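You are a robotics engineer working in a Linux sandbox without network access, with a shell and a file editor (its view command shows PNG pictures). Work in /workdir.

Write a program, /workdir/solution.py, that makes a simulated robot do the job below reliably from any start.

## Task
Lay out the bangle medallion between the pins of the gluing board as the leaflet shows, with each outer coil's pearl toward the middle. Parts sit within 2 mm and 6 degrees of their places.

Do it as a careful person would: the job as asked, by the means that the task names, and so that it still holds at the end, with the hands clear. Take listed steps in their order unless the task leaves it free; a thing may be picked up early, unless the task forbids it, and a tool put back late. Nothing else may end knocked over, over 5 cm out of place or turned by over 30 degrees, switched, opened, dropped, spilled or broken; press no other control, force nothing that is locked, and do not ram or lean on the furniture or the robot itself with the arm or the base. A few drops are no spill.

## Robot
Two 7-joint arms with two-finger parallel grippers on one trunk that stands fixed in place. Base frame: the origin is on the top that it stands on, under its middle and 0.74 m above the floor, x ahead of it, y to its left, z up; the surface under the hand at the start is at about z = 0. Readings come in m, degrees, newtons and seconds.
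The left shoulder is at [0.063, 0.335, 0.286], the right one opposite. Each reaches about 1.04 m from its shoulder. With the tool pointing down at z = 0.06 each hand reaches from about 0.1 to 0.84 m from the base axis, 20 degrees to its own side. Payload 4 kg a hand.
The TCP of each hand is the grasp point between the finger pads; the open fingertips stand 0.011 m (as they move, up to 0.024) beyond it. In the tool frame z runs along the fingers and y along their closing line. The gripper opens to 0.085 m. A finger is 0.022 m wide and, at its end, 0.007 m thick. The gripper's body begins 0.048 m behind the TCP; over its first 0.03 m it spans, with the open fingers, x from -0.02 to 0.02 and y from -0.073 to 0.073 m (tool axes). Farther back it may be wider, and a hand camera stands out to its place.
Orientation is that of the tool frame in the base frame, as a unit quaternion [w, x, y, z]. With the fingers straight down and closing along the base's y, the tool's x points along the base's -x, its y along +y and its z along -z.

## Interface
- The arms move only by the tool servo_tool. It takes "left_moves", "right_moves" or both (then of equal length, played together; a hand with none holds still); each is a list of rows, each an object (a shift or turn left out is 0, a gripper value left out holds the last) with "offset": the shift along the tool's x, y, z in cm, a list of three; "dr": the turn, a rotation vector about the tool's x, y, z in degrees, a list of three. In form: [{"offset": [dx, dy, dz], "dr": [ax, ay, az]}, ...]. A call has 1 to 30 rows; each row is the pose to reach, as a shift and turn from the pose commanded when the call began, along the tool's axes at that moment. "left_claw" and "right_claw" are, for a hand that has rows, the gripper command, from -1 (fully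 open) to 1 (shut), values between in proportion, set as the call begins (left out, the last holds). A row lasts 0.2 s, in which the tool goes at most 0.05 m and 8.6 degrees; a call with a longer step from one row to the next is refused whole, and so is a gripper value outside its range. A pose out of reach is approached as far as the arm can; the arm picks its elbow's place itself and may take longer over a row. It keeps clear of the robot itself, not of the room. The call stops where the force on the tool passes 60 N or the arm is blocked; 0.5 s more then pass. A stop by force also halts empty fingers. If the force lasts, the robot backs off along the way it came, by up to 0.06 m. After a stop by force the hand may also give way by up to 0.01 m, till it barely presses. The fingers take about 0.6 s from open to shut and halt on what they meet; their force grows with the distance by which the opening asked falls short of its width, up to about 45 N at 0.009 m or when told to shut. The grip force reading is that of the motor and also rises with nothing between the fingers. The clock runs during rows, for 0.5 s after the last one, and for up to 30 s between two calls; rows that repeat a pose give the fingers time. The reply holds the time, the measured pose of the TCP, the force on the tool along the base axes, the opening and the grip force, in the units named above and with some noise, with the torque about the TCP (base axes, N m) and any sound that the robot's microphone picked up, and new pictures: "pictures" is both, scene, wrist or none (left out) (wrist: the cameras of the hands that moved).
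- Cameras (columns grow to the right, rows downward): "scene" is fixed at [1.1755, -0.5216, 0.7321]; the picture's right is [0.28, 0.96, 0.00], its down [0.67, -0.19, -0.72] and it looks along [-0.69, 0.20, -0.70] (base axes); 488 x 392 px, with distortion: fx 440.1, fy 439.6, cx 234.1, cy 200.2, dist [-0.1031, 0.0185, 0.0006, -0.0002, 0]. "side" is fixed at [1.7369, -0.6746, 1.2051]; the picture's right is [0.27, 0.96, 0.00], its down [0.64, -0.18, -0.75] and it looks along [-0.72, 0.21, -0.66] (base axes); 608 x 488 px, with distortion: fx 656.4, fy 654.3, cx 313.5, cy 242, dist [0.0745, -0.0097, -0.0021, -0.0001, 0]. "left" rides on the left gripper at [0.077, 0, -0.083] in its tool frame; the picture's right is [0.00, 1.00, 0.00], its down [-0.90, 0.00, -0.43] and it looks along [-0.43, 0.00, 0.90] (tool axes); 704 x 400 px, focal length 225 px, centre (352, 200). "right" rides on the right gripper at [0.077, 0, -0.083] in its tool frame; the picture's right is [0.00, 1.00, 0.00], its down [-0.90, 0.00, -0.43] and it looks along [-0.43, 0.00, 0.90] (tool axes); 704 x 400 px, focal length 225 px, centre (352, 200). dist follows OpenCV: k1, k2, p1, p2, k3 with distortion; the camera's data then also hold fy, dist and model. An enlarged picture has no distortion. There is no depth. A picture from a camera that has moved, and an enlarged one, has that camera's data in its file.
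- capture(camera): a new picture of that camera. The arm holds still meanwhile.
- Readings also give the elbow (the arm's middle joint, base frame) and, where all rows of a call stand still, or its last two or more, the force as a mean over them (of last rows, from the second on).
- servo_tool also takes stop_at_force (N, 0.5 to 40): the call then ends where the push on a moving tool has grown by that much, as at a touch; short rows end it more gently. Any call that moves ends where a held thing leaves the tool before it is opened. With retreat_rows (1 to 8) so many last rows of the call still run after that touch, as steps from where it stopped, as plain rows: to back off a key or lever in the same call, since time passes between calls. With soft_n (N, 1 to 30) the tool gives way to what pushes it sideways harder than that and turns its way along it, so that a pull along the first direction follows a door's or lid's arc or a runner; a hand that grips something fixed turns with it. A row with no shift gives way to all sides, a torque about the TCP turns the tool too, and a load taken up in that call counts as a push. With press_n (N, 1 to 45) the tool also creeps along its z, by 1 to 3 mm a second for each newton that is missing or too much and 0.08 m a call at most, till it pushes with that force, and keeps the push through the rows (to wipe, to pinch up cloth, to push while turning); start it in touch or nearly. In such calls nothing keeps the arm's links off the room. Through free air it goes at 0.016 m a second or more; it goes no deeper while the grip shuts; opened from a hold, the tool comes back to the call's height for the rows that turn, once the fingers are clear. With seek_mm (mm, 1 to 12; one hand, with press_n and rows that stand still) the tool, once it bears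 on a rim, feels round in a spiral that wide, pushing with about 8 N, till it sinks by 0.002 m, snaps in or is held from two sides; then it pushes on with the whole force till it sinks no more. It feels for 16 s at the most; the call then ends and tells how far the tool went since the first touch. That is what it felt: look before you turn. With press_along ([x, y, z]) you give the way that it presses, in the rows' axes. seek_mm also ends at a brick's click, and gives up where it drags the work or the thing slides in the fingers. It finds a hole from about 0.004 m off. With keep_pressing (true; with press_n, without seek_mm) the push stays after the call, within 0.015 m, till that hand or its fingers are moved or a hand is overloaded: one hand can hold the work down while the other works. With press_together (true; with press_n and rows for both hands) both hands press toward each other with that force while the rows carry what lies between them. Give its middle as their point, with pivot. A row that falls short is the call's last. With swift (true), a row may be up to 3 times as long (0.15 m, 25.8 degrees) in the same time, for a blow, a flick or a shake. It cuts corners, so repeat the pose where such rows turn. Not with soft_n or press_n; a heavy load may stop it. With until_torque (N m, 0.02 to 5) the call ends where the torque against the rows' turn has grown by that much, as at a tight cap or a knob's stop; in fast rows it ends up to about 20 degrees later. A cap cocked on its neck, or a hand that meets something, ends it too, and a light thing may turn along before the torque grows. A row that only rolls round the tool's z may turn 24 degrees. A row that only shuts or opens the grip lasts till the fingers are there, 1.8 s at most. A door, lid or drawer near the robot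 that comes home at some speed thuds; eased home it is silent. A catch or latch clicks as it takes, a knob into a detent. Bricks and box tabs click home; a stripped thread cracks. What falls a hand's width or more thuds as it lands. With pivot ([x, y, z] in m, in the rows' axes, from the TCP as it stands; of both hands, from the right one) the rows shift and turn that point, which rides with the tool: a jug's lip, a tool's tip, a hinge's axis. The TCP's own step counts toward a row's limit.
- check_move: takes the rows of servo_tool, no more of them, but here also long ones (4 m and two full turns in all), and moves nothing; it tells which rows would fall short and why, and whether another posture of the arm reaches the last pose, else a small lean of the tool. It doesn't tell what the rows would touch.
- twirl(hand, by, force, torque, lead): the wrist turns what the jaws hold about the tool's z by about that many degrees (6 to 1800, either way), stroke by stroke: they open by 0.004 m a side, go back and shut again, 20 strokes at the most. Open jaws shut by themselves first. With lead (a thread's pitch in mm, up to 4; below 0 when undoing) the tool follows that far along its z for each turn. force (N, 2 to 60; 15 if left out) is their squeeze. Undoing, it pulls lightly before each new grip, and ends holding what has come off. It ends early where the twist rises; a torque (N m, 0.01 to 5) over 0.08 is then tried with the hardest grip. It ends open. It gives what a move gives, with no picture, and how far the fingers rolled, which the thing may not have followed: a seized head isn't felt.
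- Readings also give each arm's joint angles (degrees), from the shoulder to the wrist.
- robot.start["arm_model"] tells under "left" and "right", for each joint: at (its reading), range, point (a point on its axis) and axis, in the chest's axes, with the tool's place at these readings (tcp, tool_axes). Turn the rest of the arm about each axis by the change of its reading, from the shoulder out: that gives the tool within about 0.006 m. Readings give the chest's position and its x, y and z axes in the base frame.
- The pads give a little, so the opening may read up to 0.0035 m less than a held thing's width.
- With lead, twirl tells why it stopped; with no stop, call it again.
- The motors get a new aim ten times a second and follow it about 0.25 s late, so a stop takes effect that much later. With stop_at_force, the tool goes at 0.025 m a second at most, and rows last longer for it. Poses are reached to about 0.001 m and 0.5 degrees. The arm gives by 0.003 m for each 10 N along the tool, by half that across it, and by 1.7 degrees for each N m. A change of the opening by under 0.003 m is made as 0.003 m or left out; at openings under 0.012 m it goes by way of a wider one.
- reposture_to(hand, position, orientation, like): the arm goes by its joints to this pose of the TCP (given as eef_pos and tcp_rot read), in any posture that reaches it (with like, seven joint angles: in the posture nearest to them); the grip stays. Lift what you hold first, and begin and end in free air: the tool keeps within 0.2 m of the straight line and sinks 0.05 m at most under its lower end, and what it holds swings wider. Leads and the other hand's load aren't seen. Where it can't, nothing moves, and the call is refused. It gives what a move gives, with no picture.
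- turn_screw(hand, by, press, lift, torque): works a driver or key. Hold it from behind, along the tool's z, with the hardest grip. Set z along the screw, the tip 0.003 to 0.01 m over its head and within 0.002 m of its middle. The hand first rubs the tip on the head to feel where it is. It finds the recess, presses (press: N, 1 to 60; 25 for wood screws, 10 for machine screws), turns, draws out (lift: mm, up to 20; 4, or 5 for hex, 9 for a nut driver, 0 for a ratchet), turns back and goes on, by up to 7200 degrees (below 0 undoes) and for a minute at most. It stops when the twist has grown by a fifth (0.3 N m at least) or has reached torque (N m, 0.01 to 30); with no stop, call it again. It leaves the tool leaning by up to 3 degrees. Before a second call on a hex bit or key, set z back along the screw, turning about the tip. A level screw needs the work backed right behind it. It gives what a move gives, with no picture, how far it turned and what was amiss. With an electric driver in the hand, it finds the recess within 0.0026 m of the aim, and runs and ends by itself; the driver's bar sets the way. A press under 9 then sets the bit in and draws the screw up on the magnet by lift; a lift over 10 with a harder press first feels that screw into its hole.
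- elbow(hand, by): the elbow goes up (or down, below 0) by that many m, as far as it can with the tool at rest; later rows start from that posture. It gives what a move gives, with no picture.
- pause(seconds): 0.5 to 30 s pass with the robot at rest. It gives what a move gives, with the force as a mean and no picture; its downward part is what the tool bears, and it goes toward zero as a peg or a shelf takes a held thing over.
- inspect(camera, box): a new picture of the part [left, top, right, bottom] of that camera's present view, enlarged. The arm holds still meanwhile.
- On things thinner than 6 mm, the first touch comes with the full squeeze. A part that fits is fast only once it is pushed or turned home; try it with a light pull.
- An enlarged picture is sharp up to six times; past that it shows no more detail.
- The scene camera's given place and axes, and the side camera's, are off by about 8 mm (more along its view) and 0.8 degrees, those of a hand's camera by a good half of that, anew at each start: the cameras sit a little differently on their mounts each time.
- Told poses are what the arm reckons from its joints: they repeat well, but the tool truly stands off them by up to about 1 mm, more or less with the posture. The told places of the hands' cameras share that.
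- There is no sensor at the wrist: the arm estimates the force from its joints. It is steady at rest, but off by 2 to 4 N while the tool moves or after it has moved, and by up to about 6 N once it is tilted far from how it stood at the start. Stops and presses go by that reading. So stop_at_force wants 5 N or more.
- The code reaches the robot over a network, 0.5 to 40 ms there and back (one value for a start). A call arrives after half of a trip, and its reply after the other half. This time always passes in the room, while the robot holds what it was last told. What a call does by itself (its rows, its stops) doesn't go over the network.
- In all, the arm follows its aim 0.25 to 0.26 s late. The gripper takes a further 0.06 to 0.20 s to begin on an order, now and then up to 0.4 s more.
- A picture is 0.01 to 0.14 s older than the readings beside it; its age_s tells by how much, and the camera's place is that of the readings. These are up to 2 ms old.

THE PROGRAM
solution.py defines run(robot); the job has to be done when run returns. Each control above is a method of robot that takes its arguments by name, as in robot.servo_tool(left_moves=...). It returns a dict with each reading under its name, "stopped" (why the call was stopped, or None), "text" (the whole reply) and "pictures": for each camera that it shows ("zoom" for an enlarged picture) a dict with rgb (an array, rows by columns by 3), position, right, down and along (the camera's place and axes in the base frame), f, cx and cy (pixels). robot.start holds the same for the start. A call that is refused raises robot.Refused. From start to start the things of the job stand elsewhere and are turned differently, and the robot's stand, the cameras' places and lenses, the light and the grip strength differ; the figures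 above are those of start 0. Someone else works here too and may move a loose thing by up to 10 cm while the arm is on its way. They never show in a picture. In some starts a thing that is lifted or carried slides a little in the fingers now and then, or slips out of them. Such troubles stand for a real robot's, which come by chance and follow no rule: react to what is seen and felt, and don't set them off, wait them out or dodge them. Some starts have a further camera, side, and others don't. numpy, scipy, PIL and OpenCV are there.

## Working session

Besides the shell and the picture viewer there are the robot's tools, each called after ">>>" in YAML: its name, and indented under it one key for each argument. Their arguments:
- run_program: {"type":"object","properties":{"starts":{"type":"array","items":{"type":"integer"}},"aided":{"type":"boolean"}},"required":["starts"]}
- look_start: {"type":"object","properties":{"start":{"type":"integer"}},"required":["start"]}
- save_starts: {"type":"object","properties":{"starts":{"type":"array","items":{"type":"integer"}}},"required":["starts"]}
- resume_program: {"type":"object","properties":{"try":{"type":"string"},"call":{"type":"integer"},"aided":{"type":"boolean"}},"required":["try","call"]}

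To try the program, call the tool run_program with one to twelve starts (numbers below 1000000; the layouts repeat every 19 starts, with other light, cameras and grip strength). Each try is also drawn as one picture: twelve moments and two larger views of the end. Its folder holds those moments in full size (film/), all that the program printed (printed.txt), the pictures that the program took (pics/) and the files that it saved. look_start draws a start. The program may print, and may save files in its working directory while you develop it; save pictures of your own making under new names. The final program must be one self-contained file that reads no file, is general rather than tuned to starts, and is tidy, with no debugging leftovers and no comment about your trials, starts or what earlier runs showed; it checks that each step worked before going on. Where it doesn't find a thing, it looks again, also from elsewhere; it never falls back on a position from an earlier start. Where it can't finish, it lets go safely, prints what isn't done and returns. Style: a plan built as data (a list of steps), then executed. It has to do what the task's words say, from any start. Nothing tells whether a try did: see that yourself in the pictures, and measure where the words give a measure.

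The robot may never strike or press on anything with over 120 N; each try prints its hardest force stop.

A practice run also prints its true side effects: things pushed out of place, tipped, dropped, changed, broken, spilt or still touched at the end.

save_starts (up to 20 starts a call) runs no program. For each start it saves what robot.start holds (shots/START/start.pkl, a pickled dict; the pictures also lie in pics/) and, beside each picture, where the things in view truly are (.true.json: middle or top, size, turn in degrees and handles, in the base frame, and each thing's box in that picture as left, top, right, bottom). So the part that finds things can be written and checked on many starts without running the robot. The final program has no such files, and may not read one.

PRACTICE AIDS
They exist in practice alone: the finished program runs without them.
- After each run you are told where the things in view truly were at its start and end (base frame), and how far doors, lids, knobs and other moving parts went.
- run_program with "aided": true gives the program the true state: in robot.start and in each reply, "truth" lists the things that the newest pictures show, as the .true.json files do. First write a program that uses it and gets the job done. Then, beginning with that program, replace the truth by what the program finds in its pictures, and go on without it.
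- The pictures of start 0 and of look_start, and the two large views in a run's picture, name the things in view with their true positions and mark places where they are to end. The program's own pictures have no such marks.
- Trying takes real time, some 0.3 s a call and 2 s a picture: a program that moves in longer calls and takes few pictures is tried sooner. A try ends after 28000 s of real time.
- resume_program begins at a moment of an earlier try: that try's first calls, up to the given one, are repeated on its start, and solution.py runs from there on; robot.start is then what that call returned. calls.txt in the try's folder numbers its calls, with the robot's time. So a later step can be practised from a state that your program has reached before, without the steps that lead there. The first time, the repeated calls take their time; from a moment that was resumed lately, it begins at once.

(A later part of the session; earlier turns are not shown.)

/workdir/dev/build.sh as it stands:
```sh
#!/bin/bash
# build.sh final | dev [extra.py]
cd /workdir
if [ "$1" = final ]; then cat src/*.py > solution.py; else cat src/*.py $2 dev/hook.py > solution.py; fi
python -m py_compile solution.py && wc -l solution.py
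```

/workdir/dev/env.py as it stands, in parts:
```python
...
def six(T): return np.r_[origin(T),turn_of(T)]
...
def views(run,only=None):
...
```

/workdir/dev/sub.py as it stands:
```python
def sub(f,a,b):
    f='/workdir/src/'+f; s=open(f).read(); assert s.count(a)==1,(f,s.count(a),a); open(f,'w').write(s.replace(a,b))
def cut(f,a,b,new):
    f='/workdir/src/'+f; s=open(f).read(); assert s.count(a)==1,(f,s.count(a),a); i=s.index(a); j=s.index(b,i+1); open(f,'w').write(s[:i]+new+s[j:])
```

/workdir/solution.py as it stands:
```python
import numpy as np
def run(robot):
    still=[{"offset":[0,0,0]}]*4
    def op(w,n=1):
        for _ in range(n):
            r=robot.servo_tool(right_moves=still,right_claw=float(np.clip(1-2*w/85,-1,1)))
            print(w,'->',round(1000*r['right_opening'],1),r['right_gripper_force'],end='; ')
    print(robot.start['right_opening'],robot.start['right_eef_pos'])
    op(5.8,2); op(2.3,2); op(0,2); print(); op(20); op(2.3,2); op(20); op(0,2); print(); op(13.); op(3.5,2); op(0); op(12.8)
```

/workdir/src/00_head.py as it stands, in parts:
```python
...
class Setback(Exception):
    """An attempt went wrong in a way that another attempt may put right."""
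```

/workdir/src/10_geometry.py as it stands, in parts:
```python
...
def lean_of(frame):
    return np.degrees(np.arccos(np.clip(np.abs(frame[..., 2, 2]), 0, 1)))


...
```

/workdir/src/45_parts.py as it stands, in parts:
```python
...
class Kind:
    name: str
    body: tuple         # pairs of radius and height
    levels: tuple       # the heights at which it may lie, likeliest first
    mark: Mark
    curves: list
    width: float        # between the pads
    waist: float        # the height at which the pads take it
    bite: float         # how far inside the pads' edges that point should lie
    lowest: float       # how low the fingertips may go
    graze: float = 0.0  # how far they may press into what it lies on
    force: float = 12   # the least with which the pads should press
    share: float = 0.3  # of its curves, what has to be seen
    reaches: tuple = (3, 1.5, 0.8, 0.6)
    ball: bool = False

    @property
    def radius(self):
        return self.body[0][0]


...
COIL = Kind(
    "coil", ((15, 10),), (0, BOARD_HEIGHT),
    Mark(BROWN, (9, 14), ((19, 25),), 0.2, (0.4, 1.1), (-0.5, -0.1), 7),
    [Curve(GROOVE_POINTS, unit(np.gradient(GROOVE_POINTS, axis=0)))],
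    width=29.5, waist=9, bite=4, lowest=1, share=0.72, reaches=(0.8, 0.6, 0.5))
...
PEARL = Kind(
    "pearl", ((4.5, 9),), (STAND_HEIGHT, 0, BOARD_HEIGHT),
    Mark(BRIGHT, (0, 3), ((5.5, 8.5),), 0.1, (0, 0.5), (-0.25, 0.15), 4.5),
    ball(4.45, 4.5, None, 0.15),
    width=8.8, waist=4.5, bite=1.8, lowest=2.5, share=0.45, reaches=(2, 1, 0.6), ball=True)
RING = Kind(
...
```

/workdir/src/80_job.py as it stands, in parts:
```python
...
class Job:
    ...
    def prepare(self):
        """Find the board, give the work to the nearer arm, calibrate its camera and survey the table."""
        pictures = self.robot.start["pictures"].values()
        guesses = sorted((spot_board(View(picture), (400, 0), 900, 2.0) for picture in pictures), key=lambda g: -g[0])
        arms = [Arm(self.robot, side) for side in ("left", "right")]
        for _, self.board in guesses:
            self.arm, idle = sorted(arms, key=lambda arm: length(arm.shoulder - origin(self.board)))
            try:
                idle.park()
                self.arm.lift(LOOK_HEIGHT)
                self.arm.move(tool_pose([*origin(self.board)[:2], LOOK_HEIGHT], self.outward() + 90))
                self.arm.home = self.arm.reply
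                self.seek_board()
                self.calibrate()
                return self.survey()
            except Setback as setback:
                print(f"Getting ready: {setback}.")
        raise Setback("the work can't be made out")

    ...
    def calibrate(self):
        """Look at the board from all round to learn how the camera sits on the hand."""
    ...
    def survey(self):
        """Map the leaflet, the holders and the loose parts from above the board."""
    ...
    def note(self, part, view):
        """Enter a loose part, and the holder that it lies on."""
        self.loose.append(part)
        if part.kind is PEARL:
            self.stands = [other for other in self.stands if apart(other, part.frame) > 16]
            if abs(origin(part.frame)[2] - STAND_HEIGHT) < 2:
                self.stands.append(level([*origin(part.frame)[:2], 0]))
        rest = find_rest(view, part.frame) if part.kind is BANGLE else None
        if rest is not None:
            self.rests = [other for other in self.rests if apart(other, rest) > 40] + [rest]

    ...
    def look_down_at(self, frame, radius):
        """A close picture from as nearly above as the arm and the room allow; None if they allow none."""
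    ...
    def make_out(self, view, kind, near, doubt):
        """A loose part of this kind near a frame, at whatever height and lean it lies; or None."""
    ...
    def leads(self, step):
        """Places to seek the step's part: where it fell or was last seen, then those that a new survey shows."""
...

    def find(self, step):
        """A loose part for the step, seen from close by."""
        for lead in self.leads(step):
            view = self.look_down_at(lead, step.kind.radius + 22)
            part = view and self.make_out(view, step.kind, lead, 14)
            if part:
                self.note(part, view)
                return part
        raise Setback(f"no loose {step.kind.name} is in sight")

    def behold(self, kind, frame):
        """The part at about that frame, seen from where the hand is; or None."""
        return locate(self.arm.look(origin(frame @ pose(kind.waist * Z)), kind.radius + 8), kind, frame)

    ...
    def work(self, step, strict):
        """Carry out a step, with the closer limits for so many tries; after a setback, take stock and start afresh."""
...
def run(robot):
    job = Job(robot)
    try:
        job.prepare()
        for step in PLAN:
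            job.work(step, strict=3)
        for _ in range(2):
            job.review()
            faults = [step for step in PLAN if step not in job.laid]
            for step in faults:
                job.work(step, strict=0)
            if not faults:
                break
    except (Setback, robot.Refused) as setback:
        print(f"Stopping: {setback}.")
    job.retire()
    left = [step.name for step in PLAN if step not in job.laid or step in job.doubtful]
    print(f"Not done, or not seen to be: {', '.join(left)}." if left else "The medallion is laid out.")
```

View /workdir/dev/a.png

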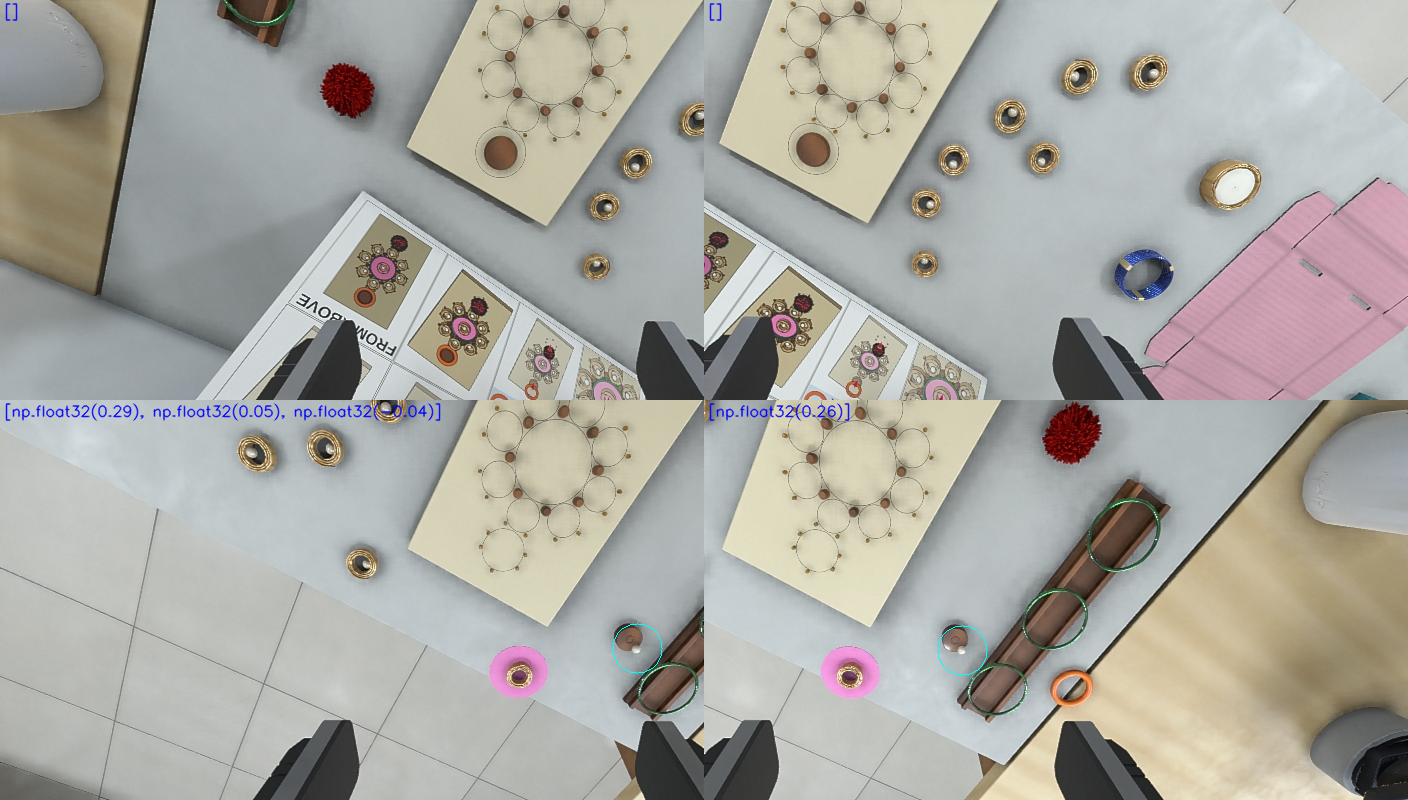

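```bash
cd /workdir/dev; cat > e.py <<'EOF'
from sub import *
sub('80_job.py','''                self.calibrate()
                return self.survey()
''','''                self.calibrate()
                self.survey()
                return
''')
sub('80_job.py','''        if part.kind is PEARL:
            self.stands''','''        if part.kind is PEARL and part.traced:
            self.stands''')
cut('80_job.py','    def find(self, step):','    def behold(','''    def seek(self, step):
        """A loose part for the step, seen from close by; or None."""
        for lead in self.leads(step):
            view = self.look_down_at(lead, step.kind.radius + 22)
            part = view and self.make_out(view, step.kind, lead, 14)
            if part:
                self.note(part, view)
                return part
        return None

    def find(self, step):
        part = self.seek(step)
        if not part:
            raise Setback(f"no loose {step.kind.name} is in sight")
        return part

''')
sub('80_job.py','''        job.prepare()
        for step in PLAN:
            job.work(step, strict=3)
''','''        job.prepare()
        for step in PLAN:
            if step.kind.elusive:
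                job.seek(step)
        for step in PLAN:
            job.work(step, strict=3)
''')
sub('45_parts.py','''    ball: bool = False

''','''    ball: bool = False
    elusive: bool = False   # easily mistaken from afar and easily knocked, so it is sought before the work begins

''')
sub('45_parts.py','''reaches=(2, 1, 0.6), ball=True)''','''reaches=(2, 1, 0.6), ball=True, elusive=True)''')
EOF
python e.py; ./build.sh dev; cat > t53.py <<'EOF'
from env import *
class FA:
    def __init__(s,side): s.shoulder=np.array([63,335 if side=='left' else -335,286.])
v=views('016_start10',lambda n,e:n==81)[81]
j=Job(None); j.arm=FA('right'); j.board=v.e['board']
print(v.e['step'],v.tag,[ (t['name'],t['centre'],t['tilt'],t['yaw']) for t in v.e['truth'] if t['tilt']])
g=v.e['fits'][0]['guess']; t=time.time()
p=j.make_out(v,COIL,g,14); print(p and six(p.frame),p and lean_of(p.frame),time.time()-t)
EOF
python t53.py
```

```text
1493 solution.py
coil 4 look_down_at [('pearl coil', [0.617, -0.46, 0.014], 44, -138.0)]
[ 612.03 -458.19   10.22   55.14  -33.95  141.48] 48.00002606979816 8.117287874221802
```

>>> run_program:
  starts: [36,24,27,37,2,4,7,11,12,13,15,16]
  aided: true

```text
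start 36: the program ran to its end; ended at 475 s after 482 calls; force stops 0; side effects: none; picture: runs/020_start36/film.png
truly, at the start (base frame, m): pink centre piece middle [0.574, -0.249, 0.006], turned -141.0 degrees; pearl coil middle [0.695, -0.411, 0.005], turned -20.0 degrees; pearl coil middle [0.749, -0.526, 0.005], turned 146.0 degrees; pearl coil middle [0.621, -0.532, 0.005], turned -139.0 degrees; pearl coil middle [0.687, -0.514, 0.005], turned -20.0 degrees; pearl coil middle [0.561, -0.56, 0.005], turned 70.0 degrees; pearl coil middle [0.506, -0.665, 0.005], turned -100.0 degrees; pearl coil middle [0.525, -0.597, 0.005], turned 147.0 degrees; pearl coil middle [0.648, -0.58, 0.005], turned 46.0 degrees; thin bangle middle [0.417, -0.195, 0.018], turned 134.0 degrees; thin bangle middle [0.346, -0.262, 0.018], turned 134.0 degrees; thin bangle middle [0.275, -0.33, 0.018], turned 134.0 degrees; loose pearl middle [0.445, -0.253, 0.017], turned 44.0 degrees; hanging ring middle [0.332, -0.167, 0.004], turned -58.0 degrees; tight pompom middle [0.313, -0.426, 0.017], turned 123.0 degrees; medallion leaflet middle [0.341, -0.743, 0.133], turned 128.0 degrees
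truly, at the end (base frame, m): pink centre piece middle [0.496, -0.451, 0.024], turned -163.0 degrees; pearl coil middle [0.531, -0.416, 0.023], turned 43.0 degrees; pearl coil middle [0.447, -0.451, 0.024], turned 178.0 degrees; pearl coil middle [0.531, -0.485, 0.023], turned -45.0 degrees; pearl coil middle [0.546, -0.451, 0.023], turned 1.0 degrees; pearl coil middle [0.461, -0.486, 0.023], turned -136.0 degrees; pearl coil middle [0.462, -0.416, 0.024], turned 136.0 degrees; pearl coil middle [0.496, -0.5, 0.023], turned -91.0 degrees; pearl coil middle [0.496, -0.402, 0.023], turned 93.0 degrees; thin bangle middle [0.497, -0.45, 0.027], turned 99.0 degrees; thin bangle middle [0.496, -0.452, 0.021], turned 103.0 degrees; thin bangle middle [0.496, -0.452, 0.024], turned 125.0 degrees; loose pearl middle [0.497, -0.451, 0.024], turned 14.0 degrees; hanging ring middle [0.433, -0.514, 0.022], turned -118.0 degrees; tight pompom middle [0.556, -0.39, 0.035], turned 139.0 degrees; gluing board middle [0.496, -0.451, 0.016], turned 135.0 degrees
coil 4: it doesn't lie on its seat yet.
bangle 1: it doesn't lie on its seat yet.
The medallion is laid out.
real 433 s, 172 pictures

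start 24: the program ran to its end; ended at 544 s after 529 calls; force stops 0; side effects: none; picture: runs/020_start24/film.png
truly, at the start (base frame, m): pink centre piece middle [0.302, 0.409, 0.006], turned -66.0 degrees; pearl coil middle [0.509, 0.624, 0.005], turned 48.0 degrees; pearl coil middle [0.589, 0.66, 0.005], turned -70.0 degrees; pearl coil middle [0.537, 0.574, 0.005], turned -34.0 degrees; pearl coil middle [0.622, 0.613, 0.005], turned 44.0 degrees; pearl coil middle [0.605, 0.519, 0.005], turned 162.0 degrees; pearl coil middle [0.744, 0.447, 0.005], turned -34.0 degrees; pearl coil middle [0.663, 0.323, 0.005], turned -156.0 degrees; pearl coil middle [0.709, 0.505, 0.005], turned 130.0 degrees; thin bangle middle [0.287, 0.283, 0.018], turned -132.0 degrees; thin bangle middle [0.359, 0.217, 0.018], turned -132.0 degrees; thin bangle middle [0.431, 0.151, 0.018], turned -132.0 degrees; loose pearl middle [0.432, 0.317, 0.017], turned -129.0 degrees; hanging ring middle [0.439, 0.595, 0.004], turned -53.0 degrees; tight pompom middle [0.537, 0.211, 0.017], turned -80.0 degrees; gluing board middle [0.522, 0.426, 0.016], turned -135.0 degrees
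truly, at the end (base frame, m): pink centre piece middle [0.522, 0.426, 0.024], turned -72.0 degrees; pearl coil middle [0.522, 0.474, 0.023], turned 92.0 degrees; pearl coil middle [0.522, 0.377, 0.023], turned -91.0 degrees; pearl coil middle [0.556, 0.46, 0.023], turned 47.0 degrees; pearl coil middle [0.487, 0.46, 0.023], turned 137.0 degrees; pearl coil middle [0.571, 0.425, 0.023], turned 0.0 degrees; pearl coil middle [0.487, 0.391, 0.023], turned -136.0 degrees; pearl coil middle [0.557, 0.391, 0.023], turned -47.0 degrees; pearl coil middle [0.473, 0.426, 0.023], turned 180.0 degrees; thin bangle middle [0.521, 0.425, 0.024], turned -95.0 degrees; thin bangle middle [0.521, 0.426, 0.021], turned -102.0 degrees; thin bangle middle [0.521, 0.426, 0.027], turned -95.0 degrees; loose pearl middle [0.523, 0.425, 0.024], turned -114.0 degrees; hanging ring middle [0.585, 0.362, 0.022], turned -135.0 degrees; tight pompom middle [0.462, 0.486, 0.035], turned -56.0 degrees; gluing board middle [0.522, 0.426, 0.016], turned -135.0 degrees
coil 2: the fingers closed on nothing.
coil 8: the arm stopped short (stopped in row 5 (left hand): the held thing left the tool; the commanded pose is now the measured one).
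bangle 1: it doesn't lie on its seat yet.
bangle 3: it doesn't lie on its seat yet.
The medallion is laid out.
real 492 s, 182 pictures

start 27: the program ran to its end; ended at 433 s after 421 calls; force stops 0; side effects: none; picture: runs/020_start27/film.png
truly, at the start (base frame, m): pink centre piece middle [0.268, 0.479, 0.006], turned -44.0 degrees; pearl coil middle [0.509, 0.628, 0.005], turned 32.0 degrees; pearl coil middle [0.631, 0.688, 0.005], turned -110.0 degrees; pearl coil middle [0.544, 0.562, 0.005], turned -41.0 degrees; pearl coil middle [0.58, 0.602, 0.005], turned 79.0 degrees; pearl coil middle [0.591, 0.526, 0.005], turned 164.0 degrees; pearl coil middle [0.674, 0.616, 0.005], turned 13.0 degrees; pearl coil middle [0.692, 0.46, 0.005], turned -135.0 degrees; pearl coil middle [0.662, 0.532, 0.005], turned 133.0 degrees; thin bangle middle [0.257, 0.343, 0.018], turned -137.0 degrees; thin bangle middle [0.324, 0.271, 0.018], turned -137.0 degrees; thin bangle middle [0.391, 0.2, 0.018], turned -137.0 degrees; hanging ring middle [0.377, 0.608, 0.004], turned 164.0 degrees; tight pompom middle [0.46, 0.278, 0.017], turned 56.0 degrees; gluing board middle [0.487, 0.461, 0.016], turned -135.0 degrees; pearl stand middle [0.415, 0.348, 0.007], turned -127.0 degrees
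truly, at the end (base frame, m): pink centre piece middle [0.486, 0.461, 0.024], turned -57.0 degrees; pearl coil middle [0.486, 0.51, 0.023], turned 92.0 degrees; pearl coil middle [0.486, 0.413, 0.023], turned -91.0 degrees; pearl coil middle [0.535, 0.461, 0.023], turned -1.0 degrees; pearl coil middle [0.521, 0.495, 0.023], turned 45.0 degrees; pearl coil middle [0.521, 0.426, 0.023], turned -45.0 degrees; pearl coil middle [0.453, 0.427, 0.024], turned -135.0 degrees; pearl coil middle [0.438, 0.461, 0.024], turned 179.0 degrees; pearl coil middle [0.452, 0.496, 0.023], turned 134.0 degrees; thin bangle middle [0.487, 0.461, 0.024], turned -136.0 degrees; thin bangle middle [0.487, 0.461, 0.021], turned -107.0 degrees; thin bangle middle [0.486, 0.461, 0.027], turned -101.0 degrees; loose pearl middle [0.488, 0.461, 0.024], turned -113.0 degrees; hanging ring middle [0.55, 0.398, 0.022], turned 133.0 degrees; tight pompom middle [0.425, 0.522, 0.035], turned 93.0 degrees; gluing board middle [0.487, 0.461, 0.016], turned -135.0 degrees
coil 1: it is no longer where it was.
bangle 1: it doesn't lie on its seat yet.
The medallion is laid out.
real 434 s, 168 pictures

start 37: the program ran to its end; ended at 463 s after 494 calls; force stops 0; side effects: none; picture: runs/020_start37/film.png
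truly, at the start (base frame, m): pink centre piece middle [0.306, 0.448, 0.006], turned -119.0 degrees; pearl coil middle [0.404, 0.621, 0.005], turned 23.0 degrees; pearl coil middle [0.532, 0.678, 0.005], turned -133.0 degrees; pearl coil middle [0.536, 0.587, 0.005], turned -40.0 degrees; pearl coil middle [0.601, 0.669, 0.005], turned 47.0 degrees; pearl coil middle [0.501, 0.627, 0.005], turned -165.0 degrees; pearl coil middle [0.6, 0.557, 0.005], turned -16.0 degrees; pearl coil middle [0.668, 0.484, 0.005], turned -135.0 degrees; pearl coil middle [0.672, 0.566, 0.005], turned 97.0 degrees; thin bangle middle [0.237, 0.339, 0.018], turned -134.0 degrees; thin bangle middle [0.307, 0.271, 0.018], turned -134.0 degrees; thin bangle middle [0.377, 0.202, 0.018], turned -134.0 degrees; loose pearl middle [0.323, 0.351, 0.017], turned -162.0 degrees; hanging ring middle [0.39, 0.379, 0.004], turned -51.0 degrees; tight pompom middle [0.461, 0.247, 0.017], turned -20.0 degrees; gluing board middle [0.487, 0.461, 0.016], turned -135.0 degrees
truly, at the end (base frame, m): pink centre piece middle [0.487, 0.461, 0.024], turned -104.0 degrees; pearl coil middle [0.487, 0.51, 0.023], turned 90.0 degrees; pearl coil middle [0.452, 0.496, 0.023], turned 134.0 degrees; pearl coil middle [0.536, 0.461, 0.023], turned 2.0 degrees; pearl coil middle [0.487, 0.412, 0.023], turned -89.0 degrees; pearl coil middle [0.521, 0.496, 0.023], turned 47.0 degrees; pearl coil middle [0.521, 0.426, 0.023], turned -44.0 degrees; pearl coil middle [0.438, 0.462, 0.023], turned -180.0 degrees; pearl coil middle [0.451, 0.426, 0.023], turned -136.0 degrees; thin bangle middle [0.487, 0.46, 0.024], turned -118.0 degrees; thin bangle middle [0.487, 0.46, 0.021], turned -110.0 degrees; thin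 bangle middle [0.486, 0.46, 0.027], turned -98.0 degrees; loose pearl middle [0.487, 0.462, 0.024], turned -147.0 degrees; hanging ring middle [0.55, 0.398, 0.022], turned -60.0 degrees; tight pompom middle [0.427, 0.522, 0.035], turned 10.0 degrees; gluing board middle [0.487, 0.461, 0.016], turned -135.0 degrees
bangle 2: it doesn't lie on its seat yet.
bangle 2: it doesn't lie on its seat yet.
The medallion is laid out.
real 418 s, 170 pictures

start 2: the program ran to its end; ended at 443 s after 430 calls; force stops 0; side effects: none; picture: runs/020_start2/film.png
truly, at the start (base frame, m): pink centre piece middle [0.563, -0.248, 0.006], turned -111.0 degrees; pearl coil middle [0.675, -0.386, 0.005], turned -74.0 degrees; pearl coil middle [0.7, -0.515, 0.005], turned 136.0 degrees; pearl coil middle [0.656, -0.462, 0.005], turned -155.0 degrees; pearl coil middle [0.687, -0.573, 0.005], turned -49.0 degrees; pearl coil middle [0.589, -0.551, 0.005], turned 69.0 degrees; pearl coil middle [0.637, -0.639, 0.005], turned -81.0 degrees; pearl coil middle [0.488, -0.639, 0.005], turned 132.0 degrees; pearl coil middle [0.53, -0.664, 0.005], turned 39.0 degrees; thin bangle middle [0.37, -0.241, 0.018], turned 133.0 degrees; thin bangle middle [0.299, -0.308, 0.018], turned 133.0 degrees; thin bangle middle [0.227, -0.375, 0.018], turned 133.0 degrees; loose pearl middle [0.475, -0.284, 0.017], turned 138.0 degrees; hanging ring middle [0.401, -0.363, 0.004], turned 168.0 degrees; tight pompom middle [0.314, -0.538, 0.017], turned 159.0 degrees; medallion leaflet middle [0.229, -0.661, 0.133], turned 137.0 degrees
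truly, at the end (base frame, m): pink centre piece middle [0.496, -0.451, 0.024], turned -134.0 degrees; pearl coil middle [0.546, -0.451, 0.023], turned -2.0 degrees; pearl coil middle [0.531, -0.417, 0.023], turned 46.0 degrees; pearl coil middle [0.531, -0.485, 0.023], turned -45.0 degrees; pearl coil middle [0.497, -0.402, 0.023], turned 92.0 degrees; pearl coil middle [0.461, -0.485, 0.023], turned -136.0 degrees; pearl coil middle [0.448, -0.451, 0.023], turned -180.0 degrees; pearl coil middle [0.497, -0.5, 0.023], turned -91.0 degrees; pearl coil middle [0.462, -0.416, 0.023], turned 135.0 degrees; thin bangle middle [0.496, -0.451, 0.024], turned 103.0 degrees; thin bangle middle [0.497, -0.451, 0.021], turned 118.0 degrees; thin bangle middle [0.497, -0.451, 0.027], turned 126.0 degrees; loose pearl middle [0.498, -0.451, 0.024], turned 116.0 degrees; hanging ring middle [0.434, -0.514, 0.022], turned 168.0 degrees; tight pompom middle [0.558, -0.39, 0.035], turned -172.0 degrees; gluing board middle [0.497, -0.451, 0.016], turned 135.0 degrees
bangle 1: it doesn't lie on its seat yet.
bangle 2: it doesn't lie on its seat yet.
The medallion is laid out.
real 406 s, 145 pictures

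start 4: the program ran to its end; ended at 497 s after 503 calls; force stops 0; side effects: none; picture: runs/020_start4/film.png
truly, at the start (base frame, m): pink centre piece middle [0.493, -0.253, 0.006], turned -163.0 degrees; pearl coil middle [0.659, -0.469, 0.005], turned -72.0 degrees; pearl coil middle [0.737, -0.492, 0.005], turned 161.0 degrees; pearl coil middle [0.629, -0.515, 0.005], turned -152.0 degrees; pearl coil middle [0.694, -0.565, 0.005], turned -23.0 degrees; pearl coil middle [0.548, -0.567, 0.005], turned 67.0 degrees; pearl coil middle [0.607, -0.606, 0.005], turned -108.0 degrees; pearl coil middle [0.492, -0.629, 0.005], turned 36.0 degrees; pearl coil middle [0.642, -0.668, 0.005], turned 57.0 degrees; thin bangle middle [0.389, -0.163, 0.018], turned 135.0 degrees; thin bangle middle [0.32, -0.232, 0.018], turned 135.0 degrees; thin bangle middle [0.251, -0.302, 0.018], turned 135.0 degrees; hanging ring middle [0.346, -0.383, 0.004], turned -23.0 degrees; tight pompom middle [0.251, -0.431, 0.017], turned 74.0 degrees; medallion leaflet middle [0.27, -0.652, 0.133], turned 135.0 degrees; bangle rest middle [0.32, -0.232, 0.008], turned 135.0 degrees
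truly, at the end (base frame, m): pink centre piece middle [0.496, -0.451, 0.024], turned 173.0 degrees; pearl coil middle [0.546, -0.451, 0.023], turned 1.0 degrees; pearl coil middle [0.497, -0.401, 0.023], turned 91.0 degrees; pearl coil middle [0.531, -0.485, 0.023], turned -44.0 degrees; pearl coil middle [0.462, -0.416, 0.023], turned 136.0 degrees; pearl coil middle [0.462, -0.485, 0.023], turned -134.0 degrees; pearl coil middle [0.531, -0.416, 0.023], turned 45.0 degrees; pearl coil middle [0.496, -0.5, 0.023], turned -88.0 degrees; pearl coil middle [0.448, -0.451, 0.023], turned -179.0 degrees; thin bangle middle [0.496, -0.451, 0.027], turned 91.0 degrees; thin bangle middle [0.497, -0.45, 0.021], turned 98.0 degrees; thin bangle middle [0.498, -0.451, 0.024], turned 104.0 degrees; loose pearl middle [0.498, -0.452, 0.024], turned 105.0 degrees; hanging ring middle [0.434, -0.514, 0.022], turned -31.0 degrees; tight pompom middle [0.557, -0.39, 0.035], turned 89.0 degrees; gluing board middle [0.497, -0.451, 0.016], turned 135.0 degrees
truly, parts that move: pink craft box right back ear turns from 90 (shut) to 0 (open) degrees: 0 at the start, 0 to 0 on the way, 0 at the end
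coil 8: it doesn't lie on its seat yet.
bangle 1: it doesn't lie on its seat yet.
bangle 3: it doesn't lie on its seat yet.
bangle 3: it doesn't lie on its seat yet.
bangle 3: it doesn't lie on its seat yet.
pearl: it doesn't lie on its seat yet.
pearl: the fingers can't get at it.
The medallion is laid out.
real 433 s, 178 pictures

start 7: the program ran to its end; ended at 447 s after 472 calls; force stops 0; side effects: none; picture: runs/020_start7/film.png
truly, at the start (base frame, m): pink centre piece middle [0.459, -0.291, 0.006], turned 149.0 degrees; pearl coil middle [0.667, -0.444, 0.005], turned -54.0 degrees; pearl coil middle [0.718, -0.42, 0.005], turned -177.0 degrees; pearl coil middle [0.635, -0.511, 0.005], turned -137.0 degrees; pearl coil middle [0.728, -0.494, 0.005], turned -45.0 degrees; pearl coil middle [0.568, -0.549, 0.005], turned 61.0 degrees; pearl coil middle [0.686, -0.597, 0.005], turned -105.0 degrees; pearl coil middle [0.496, -0.652, 0.005], turned 157.0 degrees; pearl coil middle [0.525, -0.601, 0.005], turned 18.0 degrees; thin bangle middle [0.393, -0.192, 0.018], turned 130.0 degrees; thin bangle middle [0.318, -0.255, 0.018], turned 130.0 degrees; thin bangle middle [0.242, -0.317, 0.018], turned 130.0 degrees; loose pearl middle [0.366, -0.381, 0.017], turned 134.0 degrees; hanging ring middle [0.629, -0.322, 0.004], turned -93.0 degrees; tight pompom middle [0.293, -0.406, 0.017], turned -44.0 degrees; medallion leaflet middle [0.264, -0.672, 0.133], turned 123.0 degrees
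truly, at the end (base frame, m): pink centre piece middle [0.497, -0.451, 0.024], turned 127.0 degrees; pearl coil middle [0.545, -0.451, 0.024], turned 1.0 degrees; pearl coil middle [0.531, -0.417, 0.024], turned 48.0 degrees; pearl coil middle [0.532, -0.486, 0.023], turned -44.0 degrees; pearl coil middle [0.462, -0.416, 0.023], turned 135.0 degrees; pearl coil middle [0.461, -0.486, 0.023], turned -136.0 degrees; pearl coil middle [0.448, -0.45, 0.023], turned -180.0 degrees; pearl coil middle [0.497, -0.402, 0.023], turned 89.0 degrees; pearl coil middle [0.496, -0.501, 0.023], turned -90.0 degrees; thin bangle middle [0.497, -0.451, 0.024], turned 93.0 degrees; thin bangle middle [0.497, -0.452, 0.021], turned 100.0 degrees; thin bangle middle [0.497, -0.451, 0.027], turned 115.0 degrees; loose pearl middle [0.497, -0.451, 0.024], turned 126.0 degrees; hanging ring middle [0.434, -0.514, 0.022], turned -86.0 degrees; tight pompom middle [0.557, -0.39, 0.035], turned -31.0 degrees; gluing board middle [0.496, -0.451, 0.016], turned 135.0 degrees
bangle 1: it doesn't lie on its seat yet.
bangle 1: it doesn't lie on its seat yet.
The medallion is laid out.
real 415 s, 164 pictures

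start 11: the program ran to its end; ended at 451 s after 453 calls; force stops 0; side effects: none; picture: runs/020_start11/film.png
truly, at the start (base frame, m): pink centre piece middle [0.527, -0.203, 0.006], turned 21.0 degrees; pearl coil middle [0.656, -0.368, 0.005], turned -49.0 degrees; pearl coil middle [0.73, -0.576, 0.005], turned 153.0 degrees; pearl coil middle [0.61, -0.499, 0.005], turned -151.0 degrees; pearl coil middle [0.667, -0.471, 0.005], turned -59.0 degrees; pearl coil middle [0.559, -0.562, 0.005], turned 82.0 degrees; pearl coil middle [0.635, -0.589, 0.005], turned -71.0 degrees; pearl coil middle [0.522, -0.622, 0.005], turned 154.0 degrees; pearl coil middle [0.56, -0.666, 0.005], turned 21.0 degrees; thin bangle middle [0.395, -0.19, 0.018], turned 138.0 degrees; thin bangle middle [0.33, -0.263, 0.018], turned 138.0 degrees; thin bangle middle [0.264, -0.336, 0.018], turned 138.0 degrees; loose pearl middle [0.405, -0.292, 0.017], turned 162.0 degrees; hanging ring middle [0.368, -0.369, 0.004], turned 143.0 degrees; tight pompom middle [0.326, -0.426, 0.017], turned -29.0 degrees; medallion leaflet middle [0.307, -0.685, 0.133], turned 149.0 degrees
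truly, at the end (base frame, m): pink centre piece middle [0.497, -0.451, 0.024], turned -9.0 degrees; pearl coil middle [0.545, -0.451, 0.023], turned 1.0 degrees; pearl coil middle [0.447, -0.452, 0.023], turned 180.0 degrees; pearl coil middle [0.496, -0.5, 0.023], turned -91.0 degrees; pearl coil middle [0.531, -0.486, 0.023], turned -44.0 degrees; pearl coil middle [0.462, -0.485, 0.023], turned -136.0 degrees; pearl coil middle [0.531, -0.417, 0.023], turned 47.0 degrees; pearl coil middle [0.497, -0.402, 0.023], turned 89.0 degrees; pearl coil middle [0.462, -0.416, 0.023], turned 134.0 degrees; thin bangle middle [0.496, -0.451, 0.027], turned 100.0 degrees; thin bangle middle [0.496, -0.451, 0.021], turned 108.0 degrees; thin bangle middle [0.496, -0.45, 0.024], turned 116.0 degrees; loose pearl middle [0.497, -0.451, 0.024], turned 140.0 degrees; hanging ring middle [0.434, -0.514, 0.022], turned 158.0 degrees; tight pompom middle [0.557, -0.39, 0.035], turned -13.0 degrees; gluing board middle [0.497, -0.451, 0.016], turned 135.0 degrees
bangle 1: it doesn't lie on its seat yet.
The medallion is laid out.
real 408 s, 164 pictures

start 12: the program ran to its end; ended at 433 s after 443 calls; force stops 0; side effects: none; picture: runs/020_start12/film.png
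truly, at the start (base frame, m): pink centre piece middle [0.517, -0.244, 0.006], turned 138.0 degrees; pearl coil middle [0.686, -0.435, 0.005], turned -24.0 degrees; pearl coil middle [0.731, -0.476, 0.005], turned 153.0 degrees; pearl coil middle [0.605, -0.516, 0.005], turned -144.0 degrees; pearl coil middle [0.699, -0.522, 0.005], turned 1.0 degrees; pearl coil middle [0.559, -0.551, 0.005], turned 72.0 degrees; pearl coil middle [0.615, -0.61, 0.005], turned -106.0 degrees; pearl coil middle [0.45, -0.641, 0.005], turned 172.0 degrees; pearl coil middle [0.56, -0.703, 0.005], turned 141.0 degrees; thin bangle middle [0.395, -0.183, 0.018], turned 132.0 degrees; thin bangle middle [0.322, -0.249, 0.018], turned 132.0 degrees; thin bangle middle [0.25, -0.315, 0.018], turned 132.0 degrees; loose pearl middle [0.46, -0.31, 0.017], turned 111.0 degrees; hanging ring middle [0.384, -0.328, 0.004], turned 38.0 degrees; tight pompom middle [0.335, -0.531, 0.017], turned 115.0 degrees; medallion leaflet middle [0.319, -0.728, 0.133], turned 137.0 degrees
truly, at the end (base frame, m): pink centre piece middle [0.496, -0.451, 0.024], turned 115.0 degrees; pearl coil middle [0.545, -0.451, 0.023], turned -1.0 degrees; pearl coil middle [0.462, -0.416, 0.023], turned 134.0 degrees; pearl coil middle [0.496, -0.5, 0.023], turned -91.0 degrees; pearl coil middle [0.531, -0.416, 0.023], turned 46.0 degrees; pearl coil middle [0.462, -0.486, 0.023], turned -135.0 degrees; pearl coil middle [0.531, -0.486, 0.023], turned -45.0 degrees; pearl coil middle [0.496, -0.402, 0.023], turned 89.0 degrees; pearl coil middle [0.447, -0.451, 0.023], turned 177.0 degrees; thin bangle middle [0.496, -0.451, 0.027], turned 94.0 degrees; thin bangle middle [0.497, -0.45, 0.021], turned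 101.0 degrees; thin bangle middle [0.497, -0.451, 0.024], turned 110.0 degrees; loose pearl middle [0.498, -0.451, 0.024], turned 96.0 degrees; hanging ring middle [0.434, -0.514, 0.022], turned 8.0 degrees; tight pompom middle [0.557, -0.391, 0.035], turned 146.0 degrees; gluing board middle [0.496, -0.451, 0.016], turned 135.0 degrees
coil 3: it doesn't lie on its seat yet.
The medallion is laid out.
real 400 s, 156 pictures

start 13: the program ran to its end; ended at 500 s after 504 calls; force stops 0; side effects: none; picture: runs/020_start13/film.png
truly, at the start (base frame, m): pink centre piece middle [0.437, -0.265, 0.006], turned -53.0 degrees; pearl coil middle [0.701, -0.419, 0.005], turned -41.0 degrees; pearl coil middle [0.756, -0.53, 0.005], turned 163.0 degrees; pearl coil middle [0.67, -0.485, 0.005], turned -152.0 degrees; pearl coil middle [0.625, -0.516, 0.005], turned -37.0 degrees; pearl coil middle [0.562, -0.559, 0.005], turned 61.0 degrees; pearl coil middle [0.67, -0.582, 0.005], turned -88.0 degrees; pearl coil middle [0.614, -0.618, 0.005], turned 123.0 degrees; pearl coil middle [0.525, -0.664, 0.005], turned 21.0 degrees; thin bangle middle [0.375, -0.196, 0.018], turned 133.0 degrees; thin bangle middle [0.303, -0.263, 0.018], turned 133.0 degrees; thin bangle middle [0.232, -0.33, 0.018], turned 133.0 degrees; loose pearl middle [0.387, -0.344, 0.017], turned 141.0 degrees; hanging ring middle [0.611, -0.303, 0.004], turned 98.0 degrees; tight pompom middle [0.268, -0.422, 0.017], turned 110.0 degrees; gluing board middle [0.496, -0.451, 0.016], turned 135.0 degrees
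truly, at the end (base frame, m): pink centre piece middle [0.496, -0.451, 0.024], turned -75.0 degrees; pearl coil middle [0.546, -0.451, 0.023], turned 3.0 degrees; pearl coil middle [0.447, -0.451, 0.023], turned 179.0 degrees; pearl coil middle [0.531, -0.486, 0.023], turned -44.0 degrees; pearl coil middle [0.496, -0.5, 0.023], turned -87.0 degrees; pearl coil middle [0.461, -0.486, 0.023], turned -136.0 degrees; pearl coil middle [0.531, -0.416, 0.023], turned 44.0 degrees; pearl coil middle [0.496, -0.402, 0.023], turned 89.0 degrees; pearl coil middle [0.462, -0.417, 0.023], turned 135.0 degrees; thin bangle middle [0.497, -0.451, 0.024], turned 96.0 degrees; thin bangle middle [0.496, -0.452, 0.021], turned 102.0 degrees; thin bangle middle [0.497, -0.451, 0.027], turned 133.0 degrees; loose pearl middle [0.496, -0.452, 0.024], turned 126.0 degrees; hanging ring middle [0.433, -0.514, 0.022], turned 75.0 degrees; tight pompom middle [0.557, -0.389, 0.035], turned 126.0 degrees; gluing board middle [0.496, -0.451, 0.016], turned 135.0 degrees
coil 1: it is no longer where it was.
bangle 1: it doesn't lie on its seat yet.
bangle 2: it doesn't lie on its seat yet.
bangle 3: it doesn't lie on its seat yet.
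pompom: it doesn't lie on its seat yet.
The medallion is laid out.
real 463 s, 188 pictures

start 15: the program ran to its end; ended at 452 s after 473 calls; force stops 0; side effects: none; picture: runs/020_start15/film.png
truly, at the start (base frame, m): pink centre piece middle [0.473, -0.239, 0.006], turned 173.0 degrees; pearl coil middle [0.662, -0.47, 0.005], turned -61.0 degrees; pearl coil middle [0.741, -0.489, 0.005], turned -166.0 degrees; pearl coil middle [0.626, -0.512, 0.005], turned -122.0 degrees; pearl coil middle [0.718, -0.549, 0.005], turned 6.0 degrees; pearl coil middle [0.575, -0.548, 0.005], turned 84.0 degrees; pearl coil middle [0.647, -0.595, 0.005], turned -110.0 degrees; pearl coil middle [0.526, -0.593, 0.005], turned 118.0 degrees; pearl coil middle [0.589, -0.689, 0.005], turned 28.0 degrees; thin bangle middle [0.373, -0.186, 0.018], turned 138.0 degrees; thin bangle middle [0.307, -0.259, 0.018], turned 138.0 degrees; thin bangle middle [0.241, -0.331, 0.018], turned 138.0 degrees; loose pearl middle [0.417, -0.342, 0.017], turned 131.0 degrees; hanging ring middle [0.31, -0.396, 0.004], turned 135.0 degrees; tight pompom middle [0.219, -0.45, 0.017], turned -161.0 degrees; medallion leaflet middle [0.325, -0.711, 0.133], turned 131.0 degrees
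truly, at the end (base frame, m): pink centre piece middle [0.496, -0.451, 0.024], turned 143.0 degrees; pearl coil middle [0.546, -0.451, 0.023], turned 2.0 degrees; pearl coil middle [0.497, -0.401, 0.023], turned 90.0 degrees; pearl coil middle [0.531, -0.486, 0.023], turned -47.0 degrees; pearl coil middle [0.462, -0.416, 0.023], turned 136.0 degrees; pearl coil middle [0.495, -0.5, 0.023], turned -89.0 degrees; pearl coil middle [0.531, -0.416, 0.023], turned 43.0 degrees; pearl coil middle [0.461, -0.485, 0.023], turned -137.0 degrees; pearl coil middle [0.447, -0.451, 0.023], turned 180.0 degrees; thin bangle middle [0.497, -0.451, 0.027], turned 100.0 degrees; thin bangle middle [0.497, -0.451, 0.021], turned 93.0 degrees; thin bangle middle [0.497, -0.451, 0.024], turned 138.0 degrees; loose pearl middle [0.496, -0.451, 0.024], turned 116.0 degrees; hanging ring middle [0.435, -0.514, 0.022], turned 127.0 degrees; tight pompom middle [0.558, -0.389, 0.035], turned -115.0 degrees; gluing board middle [0.497, -0.451, 0.016], turned 135.0 degrees
coil 2: it doesn't lie on its seat yet.
bangle 1: it doesn't lie on its seat yet.
pompom: it doesn't lie on its seat yet.
The medallion is laid out.
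real 418 s, 174 pictures

start 16: the program ran to its end; ended at 547 s after 602 calls; force stops 0; side effects: none; picture: runs/020_start16/film.png
truly, at the start (base frame, m): pink centre piece middle [0.507, -0.24, 0.006], turned 144.0 degrees; pearl coil middle [0.7, -0.413, 0.005], turned -72.0 degrees; pearl coil middle [0.74, -0.483, 0.005], turned 176.0 degrees; pearl coil middle [0.63, -0.503, 0.005], turned -142.0 degrees; pearl coil middle [0.684, -0.55, 0.005], turned -27.0 degrees; pearl coil middle [0.584, -0.558, 0.005], turned 48.0 degrees; pearl coil middle [0.635, -0.604, 0.005], turned -100.0 degrees; pearl coil middle [0.497, -0.634, 0.005], turned 159.0 degrees; pearl coil middle [0.56, -0.616, 0.005], turned 21.0 degrees; thin bangle middle [0.385, -0.196, 0.018], turned 131.0 degrees; thin bangle middle [0.311, -0.261, 0.018], turned 131.0 degrees; thin bangle middle [0.238, -0.326, 0.018], turned 131.0 degrees; loose pearl middle [0.375, -0.298, 0.017], turned 136.0 degrees; hanging ring middle [0.401, -0.358, 0.004], turned -160.0 degrees; tight pompom middle [0.422, -0.267, 0.017], turned 40.0 degrees; gluing board middle [0.496, -0.451, 0.016], turned 135.0 degrees
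truly, at the end (base frame, m): pink centre piece middle [0.496, -0.451, 0.024], turned 122.0 degrees; pearl coil middle [0.545, -0.452, 0.023], turned -1.0 degrees; pearl coil middle [0.447, -0.451, 0.023], turned -179.0 degrees; pearl coil middle [0.53, -0.486, 0.023], turned -42.0 degrees; pearl coil middle [0.531, -0.416, 0.023], turned 43.0 degrees; pearl coil middle [0.461, -0.486, 0.023], turned -136.0 degrees; pearl coil middle [0.462, -0.416, 0.023], turned 133.0 degrees; pearl coil middle [0.497, -0.402, 0.023], turned 89.0 degrees; pearl coil middle [0.497, -0.5, 0.023], turned -86.0 degrees; thin bangle middle [0.497, -0.452, 0.024], turned 93.0 degrees; thin bangle middle [0.496, -0.451, 0.021], turned 86.0 degrees; thin bangle middle [0.497, -0.451, 0.027], turned 86.0 degrees; loose pearl middle [0.496, -0.451, 0.024], turned 113.0 degrees; hanging ring middle [0.433, -0.514, 0.022], turned 126.0 degrees; tight pompom middle [0.557, -0.391, 0.035], turned 47.0 degrees; gluing board middle [0.496, -0.451, 0.016], turned 135.0 degrees
coil 2: it doesn't lie on its seat yet.
coil 5: it doesn't lie on its seat yet.
coil 5: it doesn't lie on its seat yet.
coil 7: it doesn't lie on its seat yet.
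bangle 1: it doesn't lie on its seat yet.
bangle 1: it doesn't lie on its seat yet.
bangle 2: it doesn't lie on its seat yet.
bangle 2: it doesn't lie on its seat yet.
hanging ring: the fingers met something.
The medallion is laid out.
real 473 s, 208 pictures
```

```bash
cd /workdir; dev/build.sh final; cp solution.py dev/final_v1.py; for r in runs/020_*; do echo "$r: $(grep -E 'seated pearl' $r/trace.txt | sed -E 's/ +/ /g; s/seated pearl//; s/lean.*//' | tr '\n' '|') ## $(grep -E 'seated centre' $r/trace.txt | sed -E 's/ +/ /g; s/seated centre piece//; s/lean.*//')"; done; echo; for r in runs/020_*; do echo "$r: $(grep -E 'seated bangle' $r/trace.txt | sed -E 's/ +/ /g; s/seated bangle//; s/lean/L/; s/\[ /[/; s/ \]/]/; s/True/T/; s/False/F/' | tr -d '\n')"; done
```

```text
1394 solution.py
runs/020_start11:   True [-0. 0.4 0. ] |  True [-0.2 -0.1 -0. ] |  True [-0.4 0.1 -0. ] | ##   True [0.3 0.2 0.6] 
runs/020_start12:   True [-0.7 0.9 0. ] |  True [0.6 1.1 0. ] |  True [0.5 0.9 0. ] | ##   True [ 0.2 -0.4 0.6] 
runs/020_start13:   True [0.5 0.4 0. ] |  True [1.1 0.3 0. ] |  True [1.5 0.2 0. ] | ##   True [ 0. -0.2 0.7] 
runs/020_start15:   True [-0.1 -0.1 0. ] |  True [1.1 0. 0. ] |  True [0.9 0. 0. ] | ##   True [ 0.2 -0.1 0.5] 
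runs/020_start16:   True [ 0.2 -0. 0. ] |  True [ 1.1 -0.8 0. ] |  True [ 0.8 -0. 0. ] | ##   True [-0.3 0.2 0.6] 
runs/020_start2:   True [-0.4 0.9 0. ] |  True [0.3 0.4 0. ] | ##   True [ 0.3 -0.3 0.6] 
runs/020_start24:   True [0.8 0.1 0. ] |  True [ 0.7 -0. 0. ] |  True [0.5 0.2 0. ] | ##   True [-0.2 -0.1 0.6] 
runs/020_start27:   True [ 0.7 0.5 -0. ] |  True [0.3 0.4 0. ] |  True [-0.2 0.6 0. ] | ##   True [-0.3 -0.3 0.7] 
runs/020_start36:   True [0.2 0.3 0. ] |  True [ 1.4 -0.1 0. ] |  True [1.4 0.4 0. ] | ##   True [-0.2 -0. 0.4] 
runs/020_start37:   True [-0.7 0.2 0. ] |  True [-0.8 0.3 0. ] |  True [-1.2 0.4 0. ] | ##   True [0. 0.5 0.2] 
runs/020_start4:   False [-0.1 1.4 0. ] |  False [ 0.1 1.4 -0. ] |  True [ 0.1 1.1 -0.1] |  True [0.8 1.6 0. ] |  True [0.8 1.5 0. ] | ##   True [-0. -0. 0.5] 
runs/020_start7:   True [-0.1 0.5 0. ] |  True [ 0.6 0.3 -0. ] |  True [ 0.4 0.4 -0. ] | ##   True [-0.5 0.3 0.4] 

runs/020_start11:   1 F [-0.9 -1.1 4.9] L 7.2   1 F [-2.9 -0.7 4.3] L 0.0   1 T [0.1 -0.3 0.4] L 0.0   2 T [0. -0.8 0.3] L 0.0   3 T [0.5 -0.5 0.1] L 0.0   3 T [-0.2 -0.7 1.2] L 0.0   3 T [-0.4 -0.5 1.4] L 0.0 
runs/020_start12:   1 T [-0.6 -0.3 -0.3] L 0.0   2 T [-0. -0.6 0.1] L 0.0   3 T [0.2 -0.8 0.4] L 0.0   3 T [1.1 -0.5 0.8] L 0.0   3 T [1.1 -0.9 0.8] L 0.0 
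runs/020_start13:   1 F [-0.9 -1.8 5.2] L 9.8   1 F [-1.8 -1.5 4.3] L 0.0   1 T [0.9 0.1 0.3] L 0.0   2 F [0.7 -1.1 4.6] L 0.0   2 F [0.3 -0.1 3.] L 0.0   2 T [-0.7 0.2 0.2] L 0.0   3 F [0.4 -0.6 2.] L 0.0   3 T [-0.3 -0.2 1.8] L 0.0   3 F [0.7 -0.4 2.7] L 0.0   3 F [1.2 -0.3 2.8] L 0.0   3 T [0.1 0.1 0.] L 0.0   3 T [0.2 0.2 0.] L 0.0 
runs/020_start15:   1 F [0.3 0.6 4.5] L 7.9   1 F [-0. 1.7 3.7] L 0.0   1 T [-0.4 -0.2 0.3] L 0.0   2 T [0. -0. 0.3] L 0.0   3 T [-0.2 0.1 0.1] L 0.0   3 T [0.6 0.5 0.5] L 0.0   3 T [0.5 0.5 0.4] L 0.0 
runs/020_start16:   1 F [1.6 1.4 5.6] L 9.4   1 F [1.5 2.6 4.5] L 0.0   1 F [0.2 -1.5 0.1] L 0.0   1 T [0.2 -1. 0.3] L 0.0   2 F [-0.7 -1.8 3.3] L 6.8   2 F [-2. -1.3 3.1] L 0.0   2 F [-1. -1. -3.] L 0.0   2 T [0.2 0.7 0.7] L 0.0   3 T [-0.3 -0.1 0.3] L 0.0   3 F [0.4 -2.5 1.2] L 9.4   3 T [-0.5 -0.7 1.6] L 0.0   3 F [0.6 -1.4 -3.8] L 0.0   3 T [-0.5 -0.2 1.] L 0.0 
runs/020_start2:   1 F [-1.5 -1.7 5.4] L 9.9   1 F [-1.6 -0.7 6.] L 10.6   1 T [0. 0.2 0.5] L 0.0   2 F [-0.1 -1.2 2.7] L 5.6   2 F [-1.5 -0.5 2.7] L 0.0   2 T [0.5 0.3 0.4] L 0.0   3 T [0.1 0.2 -0.1] L 0.0   3 T [0.7 -0.1 1.1] L 0.0 
runs/020_start24:   1 F [0. 0.5 4.9] L 7.6   1 F [0.4 1.9 4.] L 0.0   1 T [-0.7 -0.2 0.6] L 0.0   2 T [-0.1 -0.5 0.6] L 0.0   3 F [-1. -1.3 0.2] L 0.0   3 T [-0.8 -0.2 0.4] L 0.0   3 T [-0.8 -1.3 0.8] L 0.0   3 T [-1. -1.1 0.8] L 0.0 
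runs/020_start27:   1 F [-0.5 0.5 4.7] L 7.8   1 F [0.1 1.2 2.6] L 0.0   1 T [0.1 0.1 0.5] L 0.0   2 T [-0. 0.1 0.6] L 0.0   3 T [-0.5 -0. 0.3] L 0.0   3 T [-0.7 0. 0.6] L 0.0   3 T [-1.2 0.1 0.8] L 0.0 
runs/020_start36:   1 F [-1.3 -1.7 5.8] L 10.3   1 F [-2.2 -1.7 4.3] L 0.0   1 T [0.6 -0.5 0.5] L 0.0   2 T [-0.1 -0.7 0.1] L 0.0   3 T [0.6 0. -0.1] L 0.0   3 F [-0.3 -0.2 0.3] L 12.3   3 T [0.5 -0.2 -0.2] L 0.0   3 F [-0.3 0.3 -0.] L 12.4   3 F [2.2 -0.2 0.7] L 12.4   3 T [-1.4 -0.1 0.4] L 0.0 
runs/020_start37:   1 T [-0.2 0.2 0.1] L 0.0   2 F [1.1 -0.1 3.5] L 5.3   2 F [1.3 -0.1 2.8] L 0.0   2 F [-1.5 0.2 0.5] L 0.0   2 F [-1.3 0.2 0.4] L 0.0   2 T [1.1 -0.3 0.6] L 0.0   3 T [-0.2 -0.8 0.5] L 0.0   3 T [-0.2 -0.7 0.6] L 0.0   3 T [-0.5 -0.7 1.3] L 0.0 
runs/020_start4:   1 F [0.6 2.8 5.6] L 9.8   1 F [0.7 3.6 4.8] L 0.0   1 T [-0.9 -0.4 0.2] L 0.0   2 T [0.1 -0.1 -0.2] L 0.0   3 F [-0.1 0.3 3.8] L 0.0   3 F [-0.8 0.4 2.3] L 0.0   3 F [1.5 -0.7 3.] L 0.0   3 F [1.1 -0.6 3.3] L 0.0   3 F [0.1 -0.2 -2.4] L 3.4   3 T [-0.1 -0.2 0.7] L 0.0   3 T [1.1 -0.3 0.4] L 0.0   3 T [1. -0.3 0.3] L 0.0 
runs/020_start7:   1 F [1.5 0.3 5.8] L 9.2   1 F [2.4 1.5 4.5] L 0.0   1 F [0.6 -1.5 5.] L 7.9   1 F [0.7 -1.7 3.5] L 0.0   1 T [0.5 0.5 0.2] L 0.0   2 T [0.2 0.1 0.4] L 0.0   3 T [0.3 -0.4 0.1] L 0.0   3 T [0.5 0.1 1.3] L 0.0   3 T [0.3 0.3 1.1] L 0.0 
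```

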